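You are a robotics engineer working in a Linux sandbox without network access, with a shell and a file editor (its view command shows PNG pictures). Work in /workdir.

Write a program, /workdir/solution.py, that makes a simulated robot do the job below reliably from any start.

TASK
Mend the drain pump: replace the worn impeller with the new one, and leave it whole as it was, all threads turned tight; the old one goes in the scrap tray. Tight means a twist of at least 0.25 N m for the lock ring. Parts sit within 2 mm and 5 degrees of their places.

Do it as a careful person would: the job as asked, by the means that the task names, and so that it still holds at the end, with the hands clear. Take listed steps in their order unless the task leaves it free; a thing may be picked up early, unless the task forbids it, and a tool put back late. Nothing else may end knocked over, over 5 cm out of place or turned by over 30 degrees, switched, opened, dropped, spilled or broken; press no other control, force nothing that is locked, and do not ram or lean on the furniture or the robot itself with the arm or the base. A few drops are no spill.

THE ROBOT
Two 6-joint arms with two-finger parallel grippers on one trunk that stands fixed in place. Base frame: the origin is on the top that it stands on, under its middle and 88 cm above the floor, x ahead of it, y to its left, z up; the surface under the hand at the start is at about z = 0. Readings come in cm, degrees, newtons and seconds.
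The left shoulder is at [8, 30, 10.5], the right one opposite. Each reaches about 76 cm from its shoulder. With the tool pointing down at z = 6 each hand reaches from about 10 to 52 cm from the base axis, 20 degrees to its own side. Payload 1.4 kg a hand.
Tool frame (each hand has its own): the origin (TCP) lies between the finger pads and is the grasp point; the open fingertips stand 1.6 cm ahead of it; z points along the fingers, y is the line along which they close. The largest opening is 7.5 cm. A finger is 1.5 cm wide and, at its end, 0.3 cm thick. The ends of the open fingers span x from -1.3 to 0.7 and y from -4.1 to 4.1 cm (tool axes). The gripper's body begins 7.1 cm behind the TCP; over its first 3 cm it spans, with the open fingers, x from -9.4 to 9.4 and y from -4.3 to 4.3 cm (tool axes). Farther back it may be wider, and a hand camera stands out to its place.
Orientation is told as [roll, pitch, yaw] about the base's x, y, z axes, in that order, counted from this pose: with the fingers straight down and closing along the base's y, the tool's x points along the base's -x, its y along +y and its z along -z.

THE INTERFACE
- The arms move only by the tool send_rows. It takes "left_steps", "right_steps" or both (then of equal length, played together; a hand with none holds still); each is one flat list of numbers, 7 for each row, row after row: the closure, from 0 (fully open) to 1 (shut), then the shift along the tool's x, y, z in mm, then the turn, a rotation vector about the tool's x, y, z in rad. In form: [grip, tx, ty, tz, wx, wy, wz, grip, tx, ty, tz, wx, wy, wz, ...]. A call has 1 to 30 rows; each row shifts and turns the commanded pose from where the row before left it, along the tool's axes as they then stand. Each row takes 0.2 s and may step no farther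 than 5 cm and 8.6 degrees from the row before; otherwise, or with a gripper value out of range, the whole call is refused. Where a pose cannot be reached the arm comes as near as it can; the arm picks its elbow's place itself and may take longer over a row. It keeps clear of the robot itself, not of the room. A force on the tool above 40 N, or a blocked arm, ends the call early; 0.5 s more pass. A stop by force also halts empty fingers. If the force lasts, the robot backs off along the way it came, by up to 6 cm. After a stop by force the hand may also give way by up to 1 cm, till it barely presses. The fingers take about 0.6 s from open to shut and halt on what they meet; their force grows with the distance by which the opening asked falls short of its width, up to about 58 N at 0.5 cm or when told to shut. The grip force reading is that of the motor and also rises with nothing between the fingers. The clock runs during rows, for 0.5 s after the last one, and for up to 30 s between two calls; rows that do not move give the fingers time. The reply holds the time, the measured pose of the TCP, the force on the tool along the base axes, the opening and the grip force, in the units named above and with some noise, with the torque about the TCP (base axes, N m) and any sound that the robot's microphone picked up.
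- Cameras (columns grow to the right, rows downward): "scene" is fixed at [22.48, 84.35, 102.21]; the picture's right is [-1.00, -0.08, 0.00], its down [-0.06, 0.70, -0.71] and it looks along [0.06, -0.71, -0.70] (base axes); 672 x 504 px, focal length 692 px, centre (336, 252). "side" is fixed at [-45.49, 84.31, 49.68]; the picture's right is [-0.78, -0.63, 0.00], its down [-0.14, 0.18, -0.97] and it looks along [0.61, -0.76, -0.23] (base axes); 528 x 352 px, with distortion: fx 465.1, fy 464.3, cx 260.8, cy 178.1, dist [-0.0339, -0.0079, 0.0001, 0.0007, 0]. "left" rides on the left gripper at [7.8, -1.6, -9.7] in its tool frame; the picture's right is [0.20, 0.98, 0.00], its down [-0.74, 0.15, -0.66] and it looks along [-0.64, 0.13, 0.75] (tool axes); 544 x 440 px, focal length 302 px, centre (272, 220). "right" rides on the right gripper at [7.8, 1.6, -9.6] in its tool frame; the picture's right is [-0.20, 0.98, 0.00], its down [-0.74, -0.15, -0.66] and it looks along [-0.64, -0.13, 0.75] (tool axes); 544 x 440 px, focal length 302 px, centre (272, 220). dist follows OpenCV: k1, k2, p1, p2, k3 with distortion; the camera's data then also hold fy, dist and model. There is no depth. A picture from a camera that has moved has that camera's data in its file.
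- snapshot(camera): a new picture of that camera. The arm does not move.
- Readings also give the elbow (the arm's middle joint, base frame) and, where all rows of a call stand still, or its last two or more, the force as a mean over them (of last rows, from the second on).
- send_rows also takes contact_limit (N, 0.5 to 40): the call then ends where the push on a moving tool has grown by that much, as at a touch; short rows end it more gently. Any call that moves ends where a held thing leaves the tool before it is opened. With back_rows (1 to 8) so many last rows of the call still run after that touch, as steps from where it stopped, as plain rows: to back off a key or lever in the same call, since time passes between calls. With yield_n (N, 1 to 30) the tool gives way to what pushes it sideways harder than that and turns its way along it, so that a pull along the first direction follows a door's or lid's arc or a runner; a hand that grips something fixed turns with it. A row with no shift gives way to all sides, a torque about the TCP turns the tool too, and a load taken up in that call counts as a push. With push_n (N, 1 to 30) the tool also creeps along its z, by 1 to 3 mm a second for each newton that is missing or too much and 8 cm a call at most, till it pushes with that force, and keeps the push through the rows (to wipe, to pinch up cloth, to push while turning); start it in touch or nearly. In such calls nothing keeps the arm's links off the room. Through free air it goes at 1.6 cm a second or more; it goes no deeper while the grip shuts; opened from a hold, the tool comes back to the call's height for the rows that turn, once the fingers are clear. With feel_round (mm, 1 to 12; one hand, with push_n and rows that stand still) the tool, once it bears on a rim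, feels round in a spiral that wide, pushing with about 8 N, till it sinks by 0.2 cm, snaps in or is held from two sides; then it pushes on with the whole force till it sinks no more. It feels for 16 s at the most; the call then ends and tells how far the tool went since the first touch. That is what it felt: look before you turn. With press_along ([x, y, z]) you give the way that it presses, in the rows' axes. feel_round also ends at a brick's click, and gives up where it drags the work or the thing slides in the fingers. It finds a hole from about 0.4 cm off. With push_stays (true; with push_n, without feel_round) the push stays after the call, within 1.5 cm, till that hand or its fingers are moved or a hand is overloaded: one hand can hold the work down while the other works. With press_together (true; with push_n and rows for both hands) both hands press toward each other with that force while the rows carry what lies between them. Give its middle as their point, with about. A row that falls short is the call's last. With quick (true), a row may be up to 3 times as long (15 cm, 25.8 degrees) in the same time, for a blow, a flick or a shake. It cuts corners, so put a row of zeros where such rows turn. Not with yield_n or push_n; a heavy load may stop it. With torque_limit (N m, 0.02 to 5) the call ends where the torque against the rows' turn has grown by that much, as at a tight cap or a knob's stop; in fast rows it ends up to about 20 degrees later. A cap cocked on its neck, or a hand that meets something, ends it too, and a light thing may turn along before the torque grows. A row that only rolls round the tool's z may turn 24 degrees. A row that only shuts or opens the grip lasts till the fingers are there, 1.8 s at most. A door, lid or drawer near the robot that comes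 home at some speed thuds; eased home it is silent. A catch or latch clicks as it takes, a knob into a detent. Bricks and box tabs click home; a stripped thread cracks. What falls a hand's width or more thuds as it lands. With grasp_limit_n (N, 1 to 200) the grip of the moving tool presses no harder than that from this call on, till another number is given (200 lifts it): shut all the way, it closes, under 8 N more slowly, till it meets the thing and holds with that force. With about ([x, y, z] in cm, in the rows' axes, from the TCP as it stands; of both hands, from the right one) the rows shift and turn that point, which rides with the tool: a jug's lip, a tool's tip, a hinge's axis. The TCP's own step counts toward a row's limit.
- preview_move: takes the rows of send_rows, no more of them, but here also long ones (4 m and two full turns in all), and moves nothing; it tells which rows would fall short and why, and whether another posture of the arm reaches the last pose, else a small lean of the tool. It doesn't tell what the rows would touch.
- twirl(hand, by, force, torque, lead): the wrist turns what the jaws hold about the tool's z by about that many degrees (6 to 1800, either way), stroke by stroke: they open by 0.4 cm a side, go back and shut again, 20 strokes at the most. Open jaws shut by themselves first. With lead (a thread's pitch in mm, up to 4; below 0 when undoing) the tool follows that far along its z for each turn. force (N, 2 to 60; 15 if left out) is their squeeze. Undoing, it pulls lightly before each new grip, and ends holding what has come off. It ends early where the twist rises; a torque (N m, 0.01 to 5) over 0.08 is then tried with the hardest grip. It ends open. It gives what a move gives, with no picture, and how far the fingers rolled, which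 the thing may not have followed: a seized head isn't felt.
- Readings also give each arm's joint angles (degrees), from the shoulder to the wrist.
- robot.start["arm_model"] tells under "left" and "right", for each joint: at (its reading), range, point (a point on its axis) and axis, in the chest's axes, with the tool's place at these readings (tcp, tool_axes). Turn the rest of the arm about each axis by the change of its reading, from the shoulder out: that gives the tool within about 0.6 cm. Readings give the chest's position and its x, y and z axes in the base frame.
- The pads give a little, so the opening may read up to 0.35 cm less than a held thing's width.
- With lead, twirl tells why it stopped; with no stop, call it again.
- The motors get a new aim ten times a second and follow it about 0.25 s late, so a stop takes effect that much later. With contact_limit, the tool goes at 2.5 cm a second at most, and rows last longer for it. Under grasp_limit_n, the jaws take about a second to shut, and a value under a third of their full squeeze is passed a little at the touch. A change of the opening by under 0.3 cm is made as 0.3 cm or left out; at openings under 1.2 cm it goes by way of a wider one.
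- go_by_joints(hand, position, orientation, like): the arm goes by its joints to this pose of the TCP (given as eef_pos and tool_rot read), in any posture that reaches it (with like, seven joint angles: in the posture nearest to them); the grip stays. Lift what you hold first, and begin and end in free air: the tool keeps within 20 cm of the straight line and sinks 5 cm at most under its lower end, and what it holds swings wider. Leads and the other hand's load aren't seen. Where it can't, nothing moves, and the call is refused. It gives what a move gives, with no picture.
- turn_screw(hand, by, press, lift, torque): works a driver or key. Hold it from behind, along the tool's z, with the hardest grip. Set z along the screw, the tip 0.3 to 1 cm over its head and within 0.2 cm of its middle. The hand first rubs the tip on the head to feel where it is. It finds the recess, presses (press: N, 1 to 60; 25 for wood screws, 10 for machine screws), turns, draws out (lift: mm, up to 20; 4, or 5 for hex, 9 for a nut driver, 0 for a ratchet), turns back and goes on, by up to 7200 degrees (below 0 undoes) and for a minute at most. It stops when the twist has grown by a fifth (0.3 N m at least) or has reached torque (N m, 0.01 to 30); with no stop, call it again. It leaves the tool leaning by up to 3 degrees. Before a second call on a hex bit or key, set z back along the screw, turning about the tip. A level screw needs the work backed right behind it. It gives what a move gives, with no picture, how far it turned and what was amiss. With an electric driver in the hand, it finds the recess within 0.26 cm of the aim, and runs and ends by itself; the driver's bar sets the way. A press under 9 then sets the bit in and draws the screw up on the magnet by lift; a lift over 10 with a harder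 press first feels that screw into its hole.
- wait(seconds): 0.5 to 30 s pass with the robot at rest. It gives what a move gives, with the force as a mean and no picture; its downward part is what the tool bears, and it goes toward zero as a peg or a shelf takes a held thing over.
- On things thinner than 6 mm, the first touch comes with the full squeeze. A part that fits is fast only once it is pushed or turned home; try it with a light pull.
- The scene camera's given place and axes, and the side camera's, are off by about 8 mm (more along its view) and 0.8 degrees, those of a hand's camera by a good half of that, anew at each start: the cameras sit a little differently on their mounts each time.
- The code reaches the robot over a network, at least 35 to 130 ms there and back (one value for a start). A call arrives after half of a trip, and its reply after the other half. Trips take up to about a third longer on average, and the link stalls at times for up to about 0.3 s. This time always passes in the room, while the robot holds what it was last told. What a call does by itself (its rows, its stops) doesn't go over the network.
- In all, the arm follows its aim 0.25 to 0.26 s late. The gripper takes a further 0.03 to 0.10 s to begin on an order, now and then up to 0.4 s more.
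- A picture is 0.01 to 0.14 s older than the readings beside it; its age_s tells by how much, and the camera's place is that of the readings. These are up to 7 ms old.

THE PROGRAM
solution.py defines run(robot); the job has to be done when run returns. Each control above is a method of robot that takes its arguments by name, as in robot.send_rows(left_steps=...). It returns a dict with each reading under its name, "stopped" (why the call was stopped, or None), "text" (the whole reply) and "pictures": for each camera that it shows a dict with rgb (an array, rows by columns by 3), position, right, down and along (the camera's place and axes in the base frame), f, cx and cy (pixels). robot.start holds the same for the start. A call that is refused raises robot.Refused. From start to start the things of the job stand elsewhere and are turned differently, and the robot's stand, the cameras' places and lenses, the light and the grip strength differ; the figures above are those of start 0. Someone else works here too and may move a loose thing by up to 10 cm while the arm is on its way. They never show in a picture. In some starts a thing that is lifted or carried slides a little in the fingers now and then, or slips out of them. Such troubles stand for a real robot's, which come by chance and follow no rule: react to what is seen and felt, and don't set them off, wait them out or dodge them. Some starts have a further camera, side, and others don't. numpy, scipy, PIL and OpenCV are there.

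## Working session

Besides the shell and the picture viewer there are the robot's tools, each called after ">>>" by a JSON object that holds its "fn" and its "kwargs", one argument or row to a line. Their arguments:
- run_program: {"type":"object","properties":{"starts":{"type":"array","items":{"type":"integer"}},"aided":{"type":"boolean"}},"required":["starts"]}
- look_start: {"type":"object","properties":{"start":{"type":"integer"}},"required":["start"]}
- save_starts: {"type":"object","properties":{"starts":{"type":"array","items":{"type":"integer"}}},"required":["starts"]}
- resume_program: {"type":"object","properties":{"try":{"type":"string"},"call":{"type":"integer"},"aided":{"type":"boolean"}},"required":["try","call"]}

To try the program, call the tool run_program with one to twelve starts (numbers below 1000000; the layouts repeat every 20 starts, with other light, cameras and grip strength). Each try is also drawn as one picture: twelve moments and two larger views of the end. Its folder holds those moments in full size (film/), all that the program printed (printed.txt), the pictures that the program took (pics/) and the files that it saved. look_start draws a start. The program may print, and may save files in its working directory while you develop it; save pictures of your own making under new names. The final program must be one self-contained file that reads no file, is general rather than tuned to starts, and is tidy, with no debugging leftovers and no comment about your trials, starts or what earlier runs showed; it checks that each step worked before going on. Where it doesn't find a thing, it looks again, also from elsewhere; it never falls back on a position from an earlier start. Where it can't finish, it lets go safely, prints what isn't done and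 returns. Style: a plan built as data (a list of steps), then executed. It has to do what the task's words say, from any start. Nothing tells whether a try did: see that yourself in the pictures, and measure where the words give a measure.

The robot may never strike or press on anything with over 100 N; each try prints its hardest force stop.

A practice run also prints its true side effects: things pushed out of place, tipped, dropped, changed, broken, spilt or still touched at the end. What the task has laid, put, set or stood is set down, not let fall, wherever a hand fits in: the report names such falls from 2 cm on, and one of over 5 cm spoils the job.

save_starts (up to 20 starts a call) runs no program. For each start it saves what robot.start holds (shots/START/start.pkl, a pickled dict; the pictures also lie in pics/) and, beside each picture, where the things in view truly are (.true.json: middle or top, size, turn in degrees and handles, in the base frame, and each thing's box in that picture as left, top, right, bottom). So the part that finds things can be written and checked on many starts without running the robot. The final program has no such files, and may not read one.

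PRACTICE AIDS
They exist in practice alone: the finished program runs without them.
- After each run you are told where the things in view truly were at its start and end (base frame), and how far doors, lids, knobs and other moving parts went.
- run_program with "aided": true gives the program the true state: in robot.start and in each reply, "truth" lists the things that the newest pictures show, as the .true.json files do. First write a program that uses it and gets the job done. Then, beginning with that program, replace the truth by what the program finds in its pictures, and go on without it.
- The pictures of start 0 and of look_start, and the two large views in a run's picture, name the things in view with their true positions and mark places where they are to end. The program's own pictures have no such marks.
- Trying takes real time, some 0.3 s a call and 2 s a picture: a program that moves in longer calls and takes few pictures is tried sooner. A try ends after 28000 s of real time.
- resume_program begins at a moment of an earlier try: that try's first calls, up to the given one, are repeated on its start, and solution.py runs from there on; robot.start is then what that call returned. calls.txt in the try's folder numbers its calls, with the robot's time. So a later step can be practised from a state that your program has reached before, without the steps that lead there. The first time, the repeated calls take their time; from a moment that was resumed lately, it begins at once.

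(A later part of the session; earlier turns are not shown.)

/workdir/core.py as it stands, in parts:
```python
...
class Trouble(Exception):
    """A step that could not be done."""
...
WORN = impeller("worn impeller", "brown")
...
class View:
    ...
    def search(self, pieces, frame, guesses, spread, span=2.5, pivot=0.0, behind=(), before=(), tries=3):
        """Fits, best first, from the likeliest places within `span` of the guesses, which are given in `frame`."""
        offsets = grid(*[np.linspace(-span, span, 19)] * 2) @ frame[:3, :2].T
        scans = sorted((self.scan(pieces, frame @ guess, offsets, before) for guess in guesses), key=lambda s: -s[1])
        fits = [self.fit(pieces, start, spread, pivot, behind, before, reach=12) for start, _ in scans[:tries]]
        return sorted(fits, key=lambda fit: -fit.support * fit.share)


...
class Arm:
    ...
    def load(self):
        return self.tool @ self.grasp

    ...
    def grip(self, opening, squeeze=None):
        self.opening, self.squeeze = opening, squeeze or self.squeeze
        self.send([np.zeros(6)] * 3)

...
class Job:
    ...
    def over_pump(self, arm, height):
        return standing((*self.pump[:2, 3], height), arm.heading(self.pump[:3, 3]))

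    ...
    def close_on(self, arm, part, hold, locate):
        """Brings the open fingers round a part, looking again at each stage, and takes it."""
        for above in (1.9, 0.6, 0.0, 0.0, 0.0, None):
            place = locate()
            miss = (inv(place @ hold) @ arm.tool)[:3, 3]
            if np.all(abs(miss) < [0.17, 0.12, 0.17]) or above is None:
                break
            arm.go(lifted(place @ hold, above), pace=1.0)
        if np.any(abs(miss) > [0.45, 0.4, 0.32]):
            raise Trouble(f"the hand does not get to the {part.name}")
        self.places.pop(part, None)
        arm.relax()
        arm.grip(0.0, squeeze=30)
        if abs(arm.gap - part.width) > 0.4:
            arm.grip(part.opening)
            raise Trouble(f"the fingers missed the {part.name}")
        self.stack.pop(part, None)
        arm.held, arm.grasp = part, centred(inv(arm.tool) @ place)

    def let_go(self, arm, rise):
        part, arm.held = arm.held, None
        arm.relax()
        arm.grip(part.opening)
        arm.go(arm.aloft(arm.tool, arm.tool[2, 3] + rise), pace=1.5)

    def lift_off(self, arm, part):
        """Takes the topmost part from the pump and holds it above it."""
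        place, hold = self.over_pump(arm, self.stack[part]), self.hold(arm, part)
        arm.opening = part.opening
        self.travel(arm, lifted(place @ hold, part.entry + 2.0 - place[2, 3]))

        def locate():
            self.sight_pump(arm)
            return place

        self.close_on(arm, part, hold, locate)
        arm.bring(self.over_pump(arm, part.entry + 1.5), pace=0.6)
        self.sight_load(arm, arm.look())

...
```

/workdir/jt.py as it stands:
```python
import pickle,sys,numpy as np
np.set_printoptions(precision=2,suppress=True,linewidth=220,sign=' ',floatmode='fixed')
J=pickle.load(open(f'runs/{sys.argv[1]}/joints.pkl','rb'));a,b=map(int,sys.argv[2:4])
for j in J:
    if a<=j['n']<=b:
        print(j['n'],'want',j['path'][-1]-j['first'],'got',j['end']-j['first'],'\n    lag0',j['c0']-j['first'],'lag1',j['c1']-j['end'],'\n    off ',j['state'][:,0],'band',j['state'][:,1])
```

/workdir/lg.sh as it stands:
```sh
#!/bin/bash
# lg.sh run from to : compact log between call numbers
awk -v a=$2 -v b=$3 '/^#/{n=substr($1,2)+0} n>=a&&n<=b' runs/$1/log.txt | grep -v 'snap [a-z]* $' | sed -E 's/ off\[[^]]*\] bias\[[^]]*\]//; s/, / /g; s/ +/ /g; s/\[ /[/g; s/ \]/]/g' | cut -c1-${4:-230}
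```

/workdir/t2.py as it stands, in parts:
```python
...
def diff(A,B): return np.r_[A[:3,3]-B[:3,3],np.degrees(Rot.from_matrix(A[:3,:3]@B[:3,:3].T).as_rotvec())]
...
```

```bash
cd /workdir; for r in runs/03[0457]* runs/046*; do echo -n "${r#runs/} "; awk '/^== 8/{f=1} /^== 9/{f=0} f&&/lift_off\/close_on\/relax/{z=$8} f&&/lift_off\/bring/{print z, $8, $11, $15, $16, $18,$19,$20; exit}' $r/log.txt; done 2>/dev/null | tr -d '[],' | awk 'NF>3{printf "%s rise %.2f Fz %s %s %s %s %s\n",$1,$3-$2,$4,$5,$7,$8,$9}' | sort -k3 -n | head -24; ./lg.sh 046_start27067 279 420 150 | grep -E 'swing|wind_tight|seated' | grep -v 'n[0-9] p.*g7' | cut -c1-170 | awk '!/g7\.[0-9]+\/0/' | head -60
```

```text
030_start38 rise -17.89 Fz 15.08 -1.2 W32.2 13.2y-90t1 heard:
046_start4043 rise 2.44 Fz -2.0 g0.0/0.0 10.4y-99t0 heard: pop
046_start36075 rise 2.46 Fz -1.6 g1.2/26.9 12.6y-91t1 heard: pop
046_start33072 rise 2.47 Fz -2.1 g1.16/29.5 12.6y-89t1 heard: pop
037_start22062 rise 2.51 Fz -2.3 g1.18/26.4 12.7y-90t2 heard: pop
046_start22062 rise 2.52 Fz -2.5 g1.18/30.9 12.7y-90t1 heard: pop
046_start27067 rise 2.53 Fz -1.4 g1.17/28.6 12.7y-91t1 heard: pop
046_start7047 rise 2.55 Fz -2.5 g1.2/27.4 12.8y-90t0 heard: pop
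046_start35074 rise 2.58 Fz -1.4 g1.2/25.8 12.8y-90t2 heard: pop
046_start9050 rise 2.58 Fz -1.2 g1.22/26.0 12.8y-90t1 heard: pop
046_start34073 rise 2.59 Fz -2.2 g1.16/31.5 12.8y-91t1 heard: pop
035_start14054 rise 2.62 Fz -1.3 g1.16/29.2 12.8y-90t1 heard: pop
037_start30070 rise 2.62 Fz -2.0 g1.2/30.1 12.9y-90t0 heard: pop
034_start5044 rise 2.63 Fz -0.9 g1.18/25.7 12.7y-89t2 heard: pop
035_start15055 rise 2.64 Fz -1.8 g1.22/29.9 12.8y-90t1 heard: pop
035_start11046 rise 2.66 Fz -2.7 g1.18/27.3 12.8y-90t1 heard: pop
030_start36 rise 2.67 Fz -3.1 g1.15/26.7 12.8y-90t1 heard: pop
035_start13053 rise 2.68 Fz -2.0 g1.2/31.9 12.9y-91t0 heard: pop
035_start12052 rise 2.70 Fz -2.3 g1.17/30.8 12.9y-89t1 heard: pop
034_start9050 rise 2.72 Fz -1.8 g1.22/25.9 12.9y-90t1 heard: pop
037_start23063 rise 2.72 Fz -1.9 g1.18/27.1 12.8y-90t1 heard: pop
037_start25065 rise 2.72 Fz -2.0 g1.18/30.0 12.9y-89t1 head pan
030_start23 rise 2.74 Fz -2.5 g1.22/30.0 12.9y-90t1 heard: pop
034_start38 rise 2.74 Fz -2.3 g1.22/28.3 12.9y-89t1 heard: pop
 sight_seated [-0.07 0.03 10.58] ax[-0.6 0.5] sup87 sh0.84
 sight_seated [-0.01 -0.02 10.63] ax[0.2 0.1] sup101 sh0.81
#291 t426 r tighten_ring/swing/go n25 p[31.88 -4.63 12.8] F[4.3 4.7 1.4] T[-0.11 -0.03 0.12] g5.74/44.9 R[32.0 -5.0 11.5]y-160t0 
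 sight_seated [-0.02 -0.01 10.52] ax[0.1 -0.1] sup97 sh0.79
#299 t439 r tighten_ring/swing/go n24 p[31.57 -4.84 12.77] F[-1.2 0.5 1.6] T[0.71 -0.73 -0.1] g5.78/42.8 R[32.0 -5.0 11.5]y-171t0 stopped in row 4 : t
#307 t448 r tighten_ring/wind_tight/go n6 p[31.67 -5.09 12.46] F[-3.0 -2.9 -0.4] T[0.03 0.03 0.05] g5.78/50.6 R[32.0 -5.0 11.5]y-175t0 
#308 t450 r tighten_ring/wind_tight/go n6 p[31.66 -5.08 12.45] F[-1.9 -2.5 0.2] T[-0.01 0.13 0.09] g5.78/51.0 R[32.0 -5.0 11.5]y-178t0 
#309 t452 r tighten_ring/wind_tight/go n6 p[31.63 -5.09 12.44] F[-5.8 -4.7 -0.5] T[0.39 -0.6 0.08] g5.78/50.6 R[32.0 -5.0 11.5]y179t0 
#310 t453 r tighten_ring/wind_tight/go n5 p[31.65 -5.05 12.43] F[-5.4 -4.6 -0.1] T[0.21 -0.29 0.09] g5.78/51.2 R[32.0 -5.0 11.5]y177t0 
#311 t455 r tighten_ring/wind_tight/go n5 p[31.62 -5.03 12.45] F[-3.5 -3.2 -0.3] T[0.0 -0.05 0.08] g5.78/50.9 R[32.0 -5.0 11.5]y175t0 
#312 t457 r tighten_ring/wind_tight/go n6 p[31.61 -5.05 12.44] F[-5.8 -4.2 0.2] T[0.3 -0.63 0.09] g5.78/51.2 T[32.1 -5.0 11.6]y-93t0 R[32.0 -5.0 11.5]
#313 t458 r tighten_ring/wind_tight/go n5 p[31.6 -4.95 12.43] F[-4.5 -4.4 0.2] T[0.0 -0.3 0.11] g5.78/51.2 R[32.0 -5.0 11.5]y170t0 
#314 t460 r tighten_ring/wind_tight/go n5 p[31.58 -5.02 12.43] F[-4.7 -4.4 0.1] T[0.21 -0.49 0.08] g5.78/51.0 R[32.0 -5.0 11.5]y167t0 
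#315 t461 r tighten_ring/wind_tight/go n5 p[31.56 -4.94 12.45] F[-3.4 -3.0 -0.3] T[-0.08 0.03 0.06] g5.78/51.2 R[32.0 -5.0 11.5]y165t0 
#316 t463 r tighten_ring/wind_tight/go n6 p[31.53 -4.97 12.45] F[-4.7 -3.2 0.4] T[-0.04 -0.35 0.06] g5.78/50.7 R[32.0 -5.0 11.5]y162t0 
#317 t465 r tighten_ring/wind_tight/go n6 p[31.58 -4.92 12.43] F[-5.0 -3.3 -0.1] T[-0.09 -0.35 0.07] g5.78/50.9 R[32.0 -5.0 11.5]y160t0 
#318 t467 r tighten_ring/wind_tight/go n6 p[31.57 -4.9 12.46] F[-2.3 -1.7 0.5] T[-0.14 -0.05 0.1] g5.78/50.7 R[32.0 -5.0 11.5]y158t0 
#319 t468 r tighten_ring/wind_tight/go n6 p[31.55 -4.95 12.43] F[-5.7 -3.3 0.5] T[0.09 -0.44 0.06] g5.78/51.0 R[32.0 -5.0 11.5]y155t0 
#320 t470 r tighten_ring/wind_tight/go n5 p[31.58 -4.9 12.45] F[-5.5 -3.9 -1.3] T[-0.1 -0.06 0.09] g5.78/50.7 R[32.0 -5.0 11.5]y152t0 
#321 t472 r tighten_ring/wind_tight/go n6 p[31.53 -4.93 12.42] F[-3.2 -3.3 0.1] T[-0.07 -0.34 0.09] g5.78/51.0 R[32.0 -5.0 11.5]y150t0 
#322 t473 r tighten_ring/wind_tight/go n6 p[31.61 -4.88 12.45] F[-3.9 -2.1 -2.0] T[-0.17 -0.22 0.11] g5.78/50.8 R[32.0 -5.0 11.5]y148t0 
#323 t475 r tighten_ring/wind_tight/go n6 p[31.55 -4.96 12.39] F[-4.9 -3.6 0.0] T[0.07 -0.32 0.06] g5.78/51.3 R[32.0 -5.0 11.5]y145t0 
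#324 t477 r tighten_ring/wind_tight/go n6 p[31.59 -4.88 12.48] F[-3.4 -2.5 -6.1] T[-0.19 -0.31 0.08] g5.78/50.2 R[32.0 -5.0 11.5]y143t0 
#325 t479 r tighten_ring/wind_tight/go n6 p[31.58 -4.93 12.37] F[-6.0 -4.6 0.1] T[0.1 -0.34 0.07] g5.78/51.1 R[32.0 -5.0 11.5]y140t0 
#326 t480 r tighten_ring/wind_tight/go n6 p[31.58 -4.87 12.49] F[-3.0 -1.2 -4.4] T[-0.2 -0.15 0.1] g5.78/50.9 R[32.0 -5.0 11.5]y138t0 
#327 t482 r tighten_ring/wind_tight/go n6 p[31.57 -4.92 12.36] F[-5.8 -4.9 0.2] T[0.03 -0.26 0.09] g5.78/50.6 R[32.0 -5.0 11.5]y135t0 
#328 t483 r wind_tight/open_round_ring/relax n1 p[31.54 -4.83 12.41] F[-2.0 0.5 -0.8] T[-0.06 -0.35 -0.08] g5.78/50.3 
 sight_seated [-0.01 -0.02 10.48] ax[0. -0.1] sup97 sh0.80
#335 t499 r tighten_ring/swing/go n25 p[31.71 -4.74 12.46] F[3.3 3.4 1.6] T[0.23 -0.15 0.06] g5.73/43.0 R[32.0 -5.0 11.4]y25t0 
 sight_seated [-0. -0.02 10.39] ax[0.1 -0.4] sup95 sh0.77
#343 t516 r tighten_ring/swing/go n25 p[31.73 -4.7 12.39] F[3.7 3.6 1.2] T[0.11 0.01 0.08] g5.79/44.5 R[32.0 -5.0 11.3]y-85t0 
 sight_seated [-0. -0.02 10.29] ax[0.4 -0.3] sup98 sh0.78
#351 t528 r tighten_ring/swing/go n25 p[31.56 -4.79 12.48] F[-0.9 -0.5 1.4] T[0.78 -0.74 -0.08] g5.78/43.1 R[32.0 -5.0 11.3]y-93t0 stopped in row 4 : 
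#359 t538 r tighten_ring/wind_tight/go n6 p[31.68 -4.94 12.12] F[-0.9 -1.6 -0.4] T[-0.2 0.37 0.08] g5.78/51.3 R[32.0 -5.0 11.3]y-97t0 
#360 t540 r tighten_ring/wind_tight/go n6 p[31.59 -5.01 12.11] F[-2.7 -3.1 0.3] T[0.07 0.26 0.1] g5.78/50.8 R[32.0 -5.0 11.3]y-100t0 
#361 t541 r tighten_ring/wind_tight/go n6 p[31.61 -4.98 12.1] F[-2.5 -2.8 -0.1] T[0.09 0.11 0.09] g5.78/50.7 R[32.0 -5.0 11.3]y-103t0 
#362 t543 r tighten_ring/wind_tight/go n5 p[31.6 -4.98 12.1] F[-1.1 -2.5 -0.8] T[-0.17 0.54 0.07] g5.78/50.6 R[32.0 -5.0 11.3]y-105t0 
#363 t545 r tighten_ring/wind_tight/go n6 p[31.57 -5.0 12.09] F[-2.4 -2.7 1.1] T[0.14 0.13 0.1] g5.78/51.0 R[32.0 -5.0 11.3]y-108t0 
#364 t546 r tighten_ring/wind_tight/go n6 p[31.64 -4.92 12.11] F[-0.6 -2.1 -0.2] T[-0.22 0.65 0.05] g5.78/50.9 R[32.0 -5.0 11.2]y-110t0 
#365 t548 r tighten_ring/wind_tight/go n6 p[31.59 -4.97 12.06] F[-3.2 -2.6 0.2] T[0.07 0.08 0.06] g5.78/51.3 R[32.0 -5.0 11.2]y-113t0 
#366 t550 r tighten_ring/wind_tight/go n5 p[31.61 -4.9 12.07] F[-1.9 -2.2 0.3] T[-0.05 0.35 0.1] g5.78/50.5 R[32.0 -5.0 11.2]y-115t0 
#367 t552 r tighten_ring/wind_tight/go n6 p[31.56 -4.94 12.06] F[-3.0 -4.2 -1.1] T[0.13 -0.06 0.09] g5.78/51.8 R[32.0 -5.0 11.2]y-118t0 
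#368 t553 r tighten_ring/wind_tight/go n5 p[31.59 -4.92 12.06] F[-3.0 -2.9 0.2] T[0.1 0.17 0.09] g5.78/50.9 R[32.0 -5.0 11.2]y-121t0 
#369 t555 r tighten_ring/wind_tight/go n6 p[31.55 -4.96 12.06] F[-3.9 -3.3 0.1] T[0.17 -0.02 0.12] g5.78/50.8 R[32.0 -5.0 11.2]y-123t0 
#370 t556 r tighten_ring/wind_tight/go n5 p[31.63 -4.87 12.09] F[-1.2 -1.8 -0.7] T[-0.22 0.38 0.08] g5.78/51.0 R[32.0 -5.0 11.2]y-125t0 
#371 t558 r tighten_ring/wind_tight/go n6 p[31.55 -4.96 12.05] F[-3.0 -2.2 -0.3] T[0.07 0.06 0.07] g5.78/51.2 R[32.0 -5.0 11.2]y-128t0 
#372 t560 r tighten_ring/wind_tight/go n5 p[31.55 -4.95 12.05] F[-4.7 -4.5 -0.4] T[0.14 -0.13 0.06] g5.78/50.5 R[32.0 -5.0 11.2]y-131t0 
#373 t562 r tighten_ring/wind_tight/go n6 p[31.59 -4.88 12.09] F[-2.7 -2.7 -3.3] T[-0.09 0.31 0.09] g5.78/51.4 R[32.0 -5.0 11.2]y-133t0 
#374 t563 r tighten_ring/wind_tight/go n6 p[31.55 -4.92 12.03] F[-4.8 -3.8 -0.2] T[0.24 -0.16 0.1] g5.78/50.9 R[32.0 -5.0 11.2]y-136t0 
#375 t565 r tighten_ring/wind_tight/go n6 p[31.63 -4.86 12.15] F[-0.7 -0.4 -1.9] T[-0.15 0.28 0.11] g5.76/50.6 R[32.0 -5.0 11.2]y-138t0 
#376 t567 r tighten_ring/wind_tight/go n6 p[31.57 -4.9 12.0] F[-3.6 -2.2 -0.9] T[0.04 0.1 0.05] g5.78/50.5 R[32.0 -5.0 11.2]y-141t0 
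#377 t569 r tighten_ring/wind_tight/go n6 p[31.55 -4.95 12.1] F[-1.8 -2.5 -3.5] T[-0.01 0.36 0.13] g5.78/50.7 R[32.0 -5.0 11.2]y-143t0 
#378 t570 r tighten_ring/wind_tight/go n6 p[31.55 -4.88 12.02] F[-4.9 -3.7 0.3] T[0.25 -0.1 0.08] g5.78/50.7 R[32.0 -5.0 11.2]y-146t0 
#379 t572 r tighten_ring/wind_tight/go n5 p[31.64 -4.83 12.13] F[-0.3 0.2 -3.8] T[-0.01 0.29 0.08] g5.78/50.2 R[32.0 -5.0 11.2]y-148t0 
#380 t573 r wind_tight/open_round_ring/relax n1 p[31.54 -4.78 12.06] F[-1.7 0.3 0.2] T[-0.18 -0.34 -0.09] g5.78/51.2 
 sight_seated [0.04 -0.05 10.25] ax[0.1 0.6] sup88 sh0.78
#387 t590 r tighten_ring/swing/go n25 p[31.73 -4.66 12.02] F[2.4 2.0 1.4] T[0.24 0.04 0.06] g5.79/46.0 R[32.0 -5.0 11.1]y102t0 
 sight_seated [0.03 -0.03 10.14] ax[-0. -0.1] sup94 sh0.76
#395 t608 r tighten_ring/swing/go n25 p[31.75 -4.7 12.15] F[3.6 4.4 2.1] T[-0.11 0.0 0.08] g5.78/43.3 R[32.0 -5.0 11.0]y-8t0 
 sight_seated [0.02 -0.02 10.03] ax[0.4 -0.1] sup95 sh0.77
```

```bash
cd /workdir; ./lg.sh 046_start36075 148 164 170 | grep -v -E 'File|\^|snap (left|right)$|sight_pump|sight_loose'; python jt.py 046_start36075 150 160 | grep -v off; grep -h 'heard: pop' runs/046_start36075/log.txt | cut -c100-; grep -n -B1 -A1 -i pop runs/046_start36075/calls.txt | head
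```

```text
#148 t247 r lift_off/close_on/go n4 p[31.75 -5.21 12.44] F[3.3 1.7 1.6] T[-0.03 0.03 0.0] g2.18/0.1 
#150 t248 r lift_off/close_on/go n3 p[31.66 -5.14 11.89] F[2.2 2.0 1.5] T[-0.02 0.09 0.06] g2.18/0.1 
#152 t249 r lift_off/close_on/relax n1 p[31.67 -5.16 11.88] F[0.1 0.9 0.2] T[0.01 0.04 0.02] g2.18/0.1 
#153 t251 r grip n3 p[31.69 -5.18 11.88] F[-0.2 0.3 0.2] T[0.03 -0.03 -0.04] g1.2/26.5 
#154 t253 r lift_off/bring/go n9 p[31.76 -5.04 14.34] F[0.6 -1.4 -1.6] T[0.05 -0.01 0.05] g1.2/26.9 W[32.1 -4.9 12.6]y-91t1 heard: pop
 sight_load sup60 sh0.92 grasp[0.33 0.01 3.54] pitch-8.0 at[0.01 0.04 10.93] ax[0.8 0.4]
#156 t257 r carry_over/travel/go n17 p[38.58 -25.89 8.51] F[1.2 0.2 1.8] T[0.01 0.03 -0.03] g1.2/27.0 W[38.8 -25.8 7.0]y-127t1 
 sight_load sup46 sh0.70 grasp[0.27 -0.01 3.59] pitch-7.8 at[6.7 -20.99 5.06] ax[-0.6 0.3]
 sight_tray True [39.24 -25.54 0.7] ax[0.8 0.1] sup173 sh0.77
#158 t260 r set_down/bring/go n8 p[38.8 -25.12 4.97] F[0.3 -0.8 1.5] T[-0.03 0.02 0.04] g1.2/27.5 W[39.0 -25.3 3.4]y-126t0 
#159 t261 r set_down/bring/go n5 p[38.65 -25.25 4.62] F[0.1 0.5 4.6] T[-0.09 0.01 -0.06] g1.2/27.5 W[38.9 -25.3 3.1]y-126t0 
#160 t263 r set_down/bring/go n5 p[38.64 -25.18 4.61] F[1.6 0.0 7.9] T[-0.12 0.06 0.04] g1.2/27.0 
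#161 t264 r set_down/let_go/relax n1 p[38.68 -25.32 4.65] F[1.5 1.3 2.7] T[-0.04 0.02 0.0] g1.2/26.8 
#162 t265 r grip n3 p[38.68 -25.32 4.66] F[1.4 0.2 0.3] T[-0.02 0.01 -0.01] g2.3/0.0 
#163 t267 r set_down/let_go/go n5 p[38.59 -25.39 8.16] F[0.3 0.6 -2.8] T[-0.03 -0.04 0.0] g2.3/0.0 
== 9 fit the new impeller 310s [0.09 -0.16 -0.27 -0.16 -0.03 -0.66 0.49 1.02 0.9 0.88 0.67 0.74]
 best_grasp left swing30 tilt15
150 want [ 0.24 -0.07  1.17 -1.21  0.16  0.05] got [ 0.27  0.01  1.24 -1.14  0.21  0.07] 
    lag0 [ 0.77 -1.55  0.79 -1.01  0.69 -0.33] lag1 [ 0.57 -0.95  0.85 -1.15  0.61 -0.28] 
152 want [ 0.00  0.00  0.00  0.00  0.00  0.00] got [-0.08  0.08 -0.09  0.10 -0.11 -0.08] 
    lag0 [ 0.57 -0.95  0.85 -1.15  0.61 -0.28] lag1 [ 0.18 -0.31  0.09 -0.31  0.11 -0.51] 
154 want [  0.17   1.09 -10.40   9.32   0.25   0.13] got [  0.15   3.58 -10.46   9.48   0.20   0.25] 
    lag0 [ 0.23 -0.31  0.09 -0.31  0.10 -0.56] lag1 [ 0.60 -1.48 -0.87  0.53  0.67  0.00] 
156 want [-36.41  -7.57  23.67 -16.94   0.18  -0.24] got [-36.76  -8.32  24.34 -17.20   0.35  -0.46] 
    lag0 [ 0.60 -1.48 -0.87  0.53  0.67  0.00] lag1 [-0.04  1.37  0.23 -0.86  0.07 -1.18] 
158 want [ 1.05  2.82  4.62 -6.89 -0.39  0.16] got [ 1.06  2.60  4.87 -6.98 -0.37  0.26] 
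    lag0 [-0.04  1.37  0.23 -0.86  0.07 -1.18] lag1 [ 0.57  1.10  0.50 -1.00 -0.71 -0.03] 
159 want [-0.01  0.50  0.52 -0.95 -0.03 -0.10] got [-0.17  0.04  0.78 -0.61 -0.05 -0.36] 
    lag0 [ 0.57  1.10  0.50 -1.00 -0.71 -0.03] lag1 [ 0.20  1.39  0.44 -1.41 -0.16 -1.06] 
160 want [ 0.15  0.67  0.29 -1.10  0.03  0.26] got [ 0.12  0.00  0.02 -0.03  0.02  0.11] 
    lag0 [ 0.20  1.39  0.44 -1.41 -0.16 -1.06] lag1 [ 0.60  1.64  0.93 -2.10  0.12  0.19] 
2/26.9 W[32.1, -4.9, 12.6]y-91t1 heard: pop
```

```bash
cd /workdir; for r in runs/03[0457]* runs/046*; do awk -v r=${r#runs/} '/^== 8/{f=1} /^== 9/{f=0} f&&/lift_off\/bring/{print r, ($0~/pop/)?"pop":"NOPOP"; exit}' $r/log.txt; done | awk '{n[$2]++} $2=="NOPOP"{print} END{for(k in n)print k,n[k]}'; for r in runs/03[0457]* runs/046*; do grep -h 'heard: snap' $r/log.txt | sed -E 's/.*F\[[^,]*, [^,]*, ([^]]*)\].*/\1/' | head -1; done | sort -n | tr '\n' ' '; grep -l pop runs/00*/log.txt runs/00*/printed.txt runs/01*/log.txt 2>/dev/null | head
```

```text
pop 54
13.0 14.3 15.5 15.7 16.0 16.3 16.3 16.4 16.4 16.6 16.7 16.7 16.7 16.9 16.9 17.0 17.0 17.0 17.1 17.2 17.2 17.3 17.4 17.6 17.6 17.7 17.7 18.0 18.0 18.1 18.1 18.1 18.1 18.1 18.2 18.2 18.3 18.4 18.6 18.7 18.8 18.9 18.9 19.0 19.0 19.1 19.1 19.2 19.7 19.8 20.2 20.3 runs/014_start3/log.txt
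```

```bash
cd /workdir; for r in runs/037* runs/046*; do echo $r $(grep -h 'heard: snap' $r/log.txt | sed -E 's/.*F\[[^,]*, [^,]*, ([^]]*)\].*/\1/' | head -1) $(grep -c 'press_home/bear' $r/log.txt) $(ls $r | grep ck08); done | sort -k2 -n | tail -6
cat > s_pull.py <<'E'
arm=job.right;part=c.WORN
obring=arm.bring
def bring(*places,**k):
    z=arm.load[2,3]
    for h in np.arange(1.0,4.1,.3):
        obring(job.over_pump(arm,z+h),pace=.6,touching=True);print(round(h,1),round(arm.load[2,3]-z,2),arm.force,'pop' in arm.text)
        if 'pop' in arm.text: break
arm.bring=bring
job.lift_off(arm,part)
E
```

```text
runs/046_start36075 18.8 4 ck08_141.pkl
runs/037_start31071 18.9 4 ck08_143.pkl
runs/037_start22062 19.1 4 ck08_169.pkl
runs/037_start23063 19.2 4 ck08_148.pkl
runs/046_start37076 19.8 4 ck08_140.pkl
runs/046_start9050 20.2 4 ck08_139.pkl
```

```bash
cd /workdir; echo '{"ckpt":"046_start9050/ck08_139.pkl","call":139,"script":"s_pull.py"}' > devcfg.json; python - <<'E'
s=open('core.py').read()
s=s.replace("        arm.grip(0.0, squeeze=30)\n","        arm.grip(0.0, squeeze=200 if part is WORN else 30)  # the worn impeller has to be pulled off its shaft\n")
s=s.replace("        arm.bring(self.over_pump(arm, part.entry + 1.5), pace=0.6)\n","        arm.bring(self.over_pump(arm, part.entry + 1.5), pace=0.6, touching=True)\n")
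open('core.py','w').write(s)
E
```

```text
(no output)
```

>>> {"fn": "resume_program", "kwargs": {
  "try": "046_start9050",
  "call": 139,
  "aided": true
}}

```text
start 9050: the program ran to its end; ended at 245 s after 13 calls; force stops 0; side effects: dp worn is still touched; picture: runs/047_start9050/film.png
truly, at the start (base frame, cm): inlet cover middle [32.0, -5.0, 13.0], turned -90.0 degrees; new impeller middle [28.5, 7.7, 2.7], turned 100.0 degrees; lock ring middle [32.0, -5.0, 11.0], turned -90.0 degrees; scrap top [39.0, -25.0, 1.3], turned -90.0 degrees; scrap tray middle [39.0, -25.0, 2.0], turned -90.0 degrees; wringer crank middle [34.5, 47.0, 14.5], turned to 0.0 degrees (shut 0.0, open 360.0); scrubbing brush middle [55.0, -35.0, 2.0], turned -165.0 degrees; wringer top roller middle [33.0, 47.0, 19.9], turned to -0.0 degrees (shut 0.0, open 360.0); crank washer crank middle [25.0, -41.0, 21.9], turned to -0.0 degrees (shut 0.0, open 360.0); drain pump middle [32.0, -5.0, 5.9], turned -90.0 degrees; pump board middle [33.0, -5.0, 1.0], turned -90.0 degrees; soap bar middle [58.0, -49.0, 1.7], turned -110.0 degrees; pump leaflet middle [59.5, -6.1, 14.3], turned -91.0 degrees; crank washer middle [25.0, -62.2, 12.0], turned 90.0 degrees
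truly, at the end (base frame, cm): coin trap middle [41.7, -15.2, 2.2], turned -112.0 degrees; inlet cover middle [22.6, -15.7, 2.7], turned -93.0 degrees; new impeller middle [28.5, 7.7, 2.7], turned 100.0 degrees; lock ring middle [27.6, -21.7, 1.9], turned -75.0 degrees; worn impeller middle [32.1, -4.9, 11.8], turned -90.0 degrees; scrap top [39.0, -25.0, 1.3], turned -90.0 degrees; drain pump middle [32.0, -5.0, 5.9], turned -90.0 degrees; pump board middle [33.0, -5.0, 1.0], turned -90.0 degrees; wringer top roller middle [33.0, 47.0, 19.9], turned to -0.0 degrees (shut 0.0, open 360.0); wringer crank middle [34.5, 47.0, 14.5], turned to 0.0 degrees (shut 0.0, open 360.0); scrap tray middle [39.0, -25.0, 2.0], turned -90.0 degrees; pump leaflet middle [59.5, -6.1, 14.3], turned -91.0 degrees; crank washer crank middle [25.0, -41.0, 21.9], turned to -0.0 degrees (shut 0.0, open 360.0); scrubbing brush middle [55.0, -35.0, 2.0], turned -165.0 degrees
truly, parts that move: wringer crank turns from 0 (shut) to 360 (open) degrees: 0 at the start, 0 to 0 on the way, 0 at the end; wringer top roller turns from 0 (shut) to 360 (open) degrees: -0 at the start, -0 to -0 on the way, -0 at the end; crank washer crank turns from 0 (shut) to 360 (open) degrees: -0 at the start, -0 to -0 on the way, -0 at the end
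1.0 -0.02 [-3.3 -4.2 -7. ] False
1.3 1.57 [ 0.3  0.2 -2.7] True
done 152 15s
```

```bash
cd /workdir; cat > t32.py <<'E'
import re,glob,sys,numpy as np
np.set_printoptions(precision=2,suppress=True,linewidth=220)
A=[];H=[]
for f in sorted(sum([glob.glob(f'runs/{r}*/log.txt') for r in sys.argv[1:]],[])):
    step=0;y=-90;tot=0;S=[];h=[];R=None
    for l in open(f):
        if l.startswith('=='): step=int(l.split()[1])
        if step!=4: continue
        m=re.search(r'R\[([^]]*)\]y(\S+?)t(\d+)',l)
        if m: d=(float(m.group(2))-y+90)%360-90;y=float(m.group(2));tot+=d;R=m.group(0)
        m=re.search(r'sight_seated \[([^]]*)\]',l)
        if m: S.append(tot);h.append(float(m.group(1).split()[2]))
    if len(S)==8: A.append(np.diff(S));H.append(np.array(h)-h[0]-np.minimum(S,724)/1200)
    elif S: print(f,S)
    if R and not re.search(r'11.6\]y\S+t0',R): print(f,R)
A=np.array(A);H=np.array(H);print(len(A),A.min(0),A.mean(0),A.max(0),np.sort(A.sum(1))[:8]);print(H.mean(0),H.std(0),H.min(0),H.max(0))
E
python t32.py 030 034 035 037 046
```

```text
54 [106. 107. 107. 107. 105. 106. 107.] [108.74 109.   108.87 108.85 108.7  108.67 109.3 ] [111. 111. 110. 110. 111. 111. 115.] [751. 752. 753. 754. 755. 756. 756. 756.]
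[ 0.   -0.04 -0.04 -0.04 -0.04 -0.04 -0.04 -0.04] [0.   0.02 0.02 0.02 0.02 0.03 0.02 0.02] [ 0.   -0.1  -0.09 -0.11 -0.1  -0.1  -0.09 -0.08] [ 0.    0.01  0.01 -0.   -0.    0.   -0.01  0.02]
```

```bash
cd /workdir; python - <<'E'
s=open('core.py').read()
s=s.replace('''        arm.bring(self.over_pump(arm, part.entry + 1.5), pace=0.6, touching=True)
''','''        arm.bring(self.over_pump(arm, part.entry + 1.5), pace=0.6, touching=True)
        if arm.load[2, 3] < place[2, 3] + 0.5:
            self.let_go(arm, 2.0)
            self.stack[part] = place[2, 3]
            raise Trouble(f"the {part.name} does not come off")
''')
open('core.py','w').write(s)
E
cat > t33.py <<'E'
import re,glob,sys,numpy as np
np.set_printoptions(precision=2,suppress=True,linewidth=220)
N=0
for f in sorted(sum([glob.glob(f'runs/{r}*/log.txt') for r in sys.argv[1:]],[])):
    T={};held=None;rows=[];step=0
    for l in open(f):
        if l.startswith('=='): step=int(l.split()[1])
        for k,v,t in re.findall(r'([RCTWNP])\[([^]]*)\]y\S+?t(\d+)',l): T[k]=np.r_[eval(v),int(t)]
        m=re.match(r'#(\d+) t\d+ (\w) (\S+) n\d+ p(\[[^]]*\]) F(\[[^]]*\]).* g([\d.]+)/([\d.]+)',l)
        k={5:'R',6:'C',7:'T',8:'W',9:'N',10:'T',11:'C',12:'R'}.get(step)
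        if not m or not k or k not in T: continue
        if float(m.group(7))>10: rows.append((int(m.group(1)),m.group(3),eval(m.group(4))[2]-T[k][2],T[k][3],eval(m.group(5))[2]))
        elif rows:
            N+=1;d=np.array([r[2] for r in rows]);t=np.array([r[3] for r in rows])
            if np.ptp(d)>.45 or t.max()>5: print(f[5:-8],step,k,rows[0][0],d.round(1),t.astype(int))
            rows=[]
print(N)
E
python t33.py 030 034 035 037 046 | cut -c1-210 | tail -40
```

```text
030_start36 8 W 148 [2.  2.2 1.8 1.8 1.9 1.8 1.8 1.8] [0 1 1 1 1 1 1 1]
030_start39 6 C 101 [1.3 1.2 1.5 1.6 1.6 1.6] [ 0  0  1 11 11 11]
030_start39 9 N 167 [2.2 2.2 2.5 2.6 2.5 2.5 2.6 2.5 2.5 2.4 2.3 2.1 2.4 2.4] [1 1 3 2 2 1 1 1 1 1 1 1 1 1]
030_start48 9 N 176 [2.1 2.3 2.4 2.6 2.5 2.5 2.5 2.5 2.2 2.3 2.2 2.1 2.3 2.4] [0 0 0 2 1 1 0 0 0 0 0 0 0 0]
030_start48 11 C 235 [1.2 1.3 2.  1.9 1.9 2.  2.  2. ] [0 0 1 1 2 2 2 2]
034_start10051 9 N 180 [2.  2.  2.4 2.5 2.5 2.5 2.4 2.4 2.3 2.3 2.1 2.3 2.4] [0 0 1 2 2 2 1 1 1 1 1 0 0]
034_start10051 12 R 269 [1.2 1.2 1.3 1.4 1.4 1.4 0.9 0.9] [0 1 1 0 0 1 3 3]
034_start1040 9 N 175 [1.6 1.7 2.  2.  2.1 2.2 2.2 2.1 2.2 2.1 1.8 1.7 1.8 1.8 1.8] [0 1 1 2 2 2 2 7 8 7 6 6 6 6 6]
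034_start2041 9 N 179 [2.1 2.1 2.5 2.5 2.5 2.5 2.5 2.7 2.5 2.5 2.6 2.5 2.3 2.2 2.2 2.4 2.4] [ 0  0  3  1  0  2  1 12  5  5  4  4  4  4  3  3  3]
034_start38 6 C 108 [0.9 0.9 1.6 1.6 1.5 1.6 1.5 1.6] [0 0 1 1 1 1 1 1]
034_start4043 6 C 107 [1.1 1.1 1.6 1.5 1.5 1.5 1.5] [0 0 0 1 1 1 1]
034_start4043 9 N 180 [1.4 1.5 1.8 1.8 1.9 1.7 1.9 1.7 1.8 1.8 1.8 1.8 1.6 1.7 1.5 1.7 1.8] [1 1 1 2 2 1 2 1 1 1 1 1 1 1 1 1 1]
034_start9050 12 R 273 [1.  1.  1.1 1.1 1.1 1.2 1.1 1.1 1.1 1.2 1.  1. ] [0 1 0 0 1 1 1 1 1 1 6 6]
035_start1040 9 N 188 [1.6 1.7 1.9 2.  2.  2.  2.  1.9 2.  1.6 1.6 1.6 1.6 1.7] [ 1  1  1  2  2  2  2  2  2  9 10  9  9  9]
035_start1040 9 N 222 [1.8 1.9 2.1 2.2 2.2 2.2 2.2 2.2 1.9 1.9 1.7 2.  2.1] [1 1 1 2 2 2 2 2 2 2 2 2 2]
035_start11046 10 T 206 [1.8 1.8 2.2 2.1 2.2 2.2 2.2 2.2 2.2] [0 1 1 0 0 0 0 1 1]
035_start14054 9 N 179 [2.  2.1 2.4 2.5 2.5 2.5 2.5 2.6 2.4 2.4 2.2 2.2 2.1 2.3 2.4] [0 0 1 1 1 1 0 0 0 0 0 0 0 0 0]
035_start15055 9 N 197 [1.7 1.7 1.9 2.  2.1 2.  2.  1.9 1.9 1.8 1.8 1.7 1.6 1.9 1.9] [1 1 1 1 1 1 1 0 0 0 0 0 0 0 0]
035_start17057 6 C 111 [1.  1.  1.8 1.7 1.7 1.7 1.8] [0 0 1 2 1 1 1]
035_start18058 6 C 107 [1.  0.9 2.2 2.3 2.2 2.3] [0 0 1 2 2 2]
035_start19059 9 N 190 [2.1 2.3 2.5 2.6 2.6 2.6 2.6 2.5 2.4 2.5 2.5 2.6 2.6 2.6 2.5 2.5 2.3 2.2 2.1 2.4 2.5] [0 1 0 1 1 1 1 1 0 0 2 1 2 2 1 1 1 1 1 0 0]
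035_start2041 9 N 179 [2.2 2.3 2.6 2.7 2.7 2.7 2.7 2.7 2.8 2.7 2.7 2.7 2.4 2.4 2.2 2.5 2.6] [0 1 1 2 2 2 2 2 2 2 1 1 1 1 1 1 1]
037_start20060 6 C 108 [1.8 1.7 2.5 2.4 2.5 2.5 2.5] [0 0 2 1 1 1 1]
037_start20060 9 N 179 [1.7 1.8 2.  2.2 2.2 2.1 2.1 1.9 1.9 1.7 2.  2.1] [0 0 1 2 2 1 1 1 1 1 1 1]
037_start20060 11 C 235 [1.9 2.  1.8 1.7 1.7 2.4 2.2 2.2] [0 0 0 0 0 1 1 1]
037_start21061 9 N 185 [2.2 2.3 2.5 2.7 2.7 2.6 2.6 2.3 2.3 2.1 2.4 2.5] [1 0 1 2 2 1 1 1 1 1 1 1]
037_start22062 6 C 111 [0.8 0.8 0.7 1.3 1.2 1.3] [0 0 1 1 1 1]
037_start22062 9 N 217 [1.  1.1 1.1 1.2 1.2 1.1 1.1 1.2 1.2 1.2 1.  1.1 1.2 1.1 1.2 1.1 1.1 1.1 1.1 1.1 1.1 0.9 0.9 0.8 1.  1. ] [2 3 5 8 7 3 5 6 6 6 3 5 6 5 4 3 3 2 2 1 1 1 1 1 1 1]
037_start27067 12 R 314 [11.4] [9]
037_start27067 12 R 325 [11.4] [9]
037_start27067 12 R 336 [11.4] [9]
037_start30070 9 N 197 [1.8 1.9 1.7 1.7 1.7 1.6 1.7 1.6 1.5 1.5 1.4 1.6 1.6] [1 1 0 1 0 0 0 0 0 0 0 0 0]
037_start31071 9 N 178 [2.  2.1 2.4 2.5 2.5 2.5 2.5 2.3 2.3 2.2 2.4 2.4] [0 0 0 1 1 0 0 0 0 0 0 0]
037_start31071 11 C 236 [1.2 1.3 2.2 2.1 2.  2.1 2.1 2.1] [0 0 2 0 0 0 0 0]
046_start27067 11 C 232 [1.1 1.2 1.6 1.7 1.7 1.8 1.8 1.8 1.7] [0 0 2 0 0 0 0 1 1]
046_start33072 6 C 107 [1.  1.2 1.4 1.5 1.5 1.5 1.6] [0 0 1 1 1 1 1]
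046_start35074 9 N 174 [2.  2.1 2.4 2.5 2.5 2.5 2.5 2.5 2.2 2.1 2.3 2.4] [0 0 1 1 1 0 1 1 1 1 1 1]
046_start37076 8 W 154 [1.8 2.  1.5 1.6 1.5 1.5 1.6] [0 0 2 1 1 1 1]
046_start37076 10 T 211 [2.1 2.1 1.7 1.6 1.7 1.7 1.7 1.7] [0 0 0 0 0 1 0 0]
427
```

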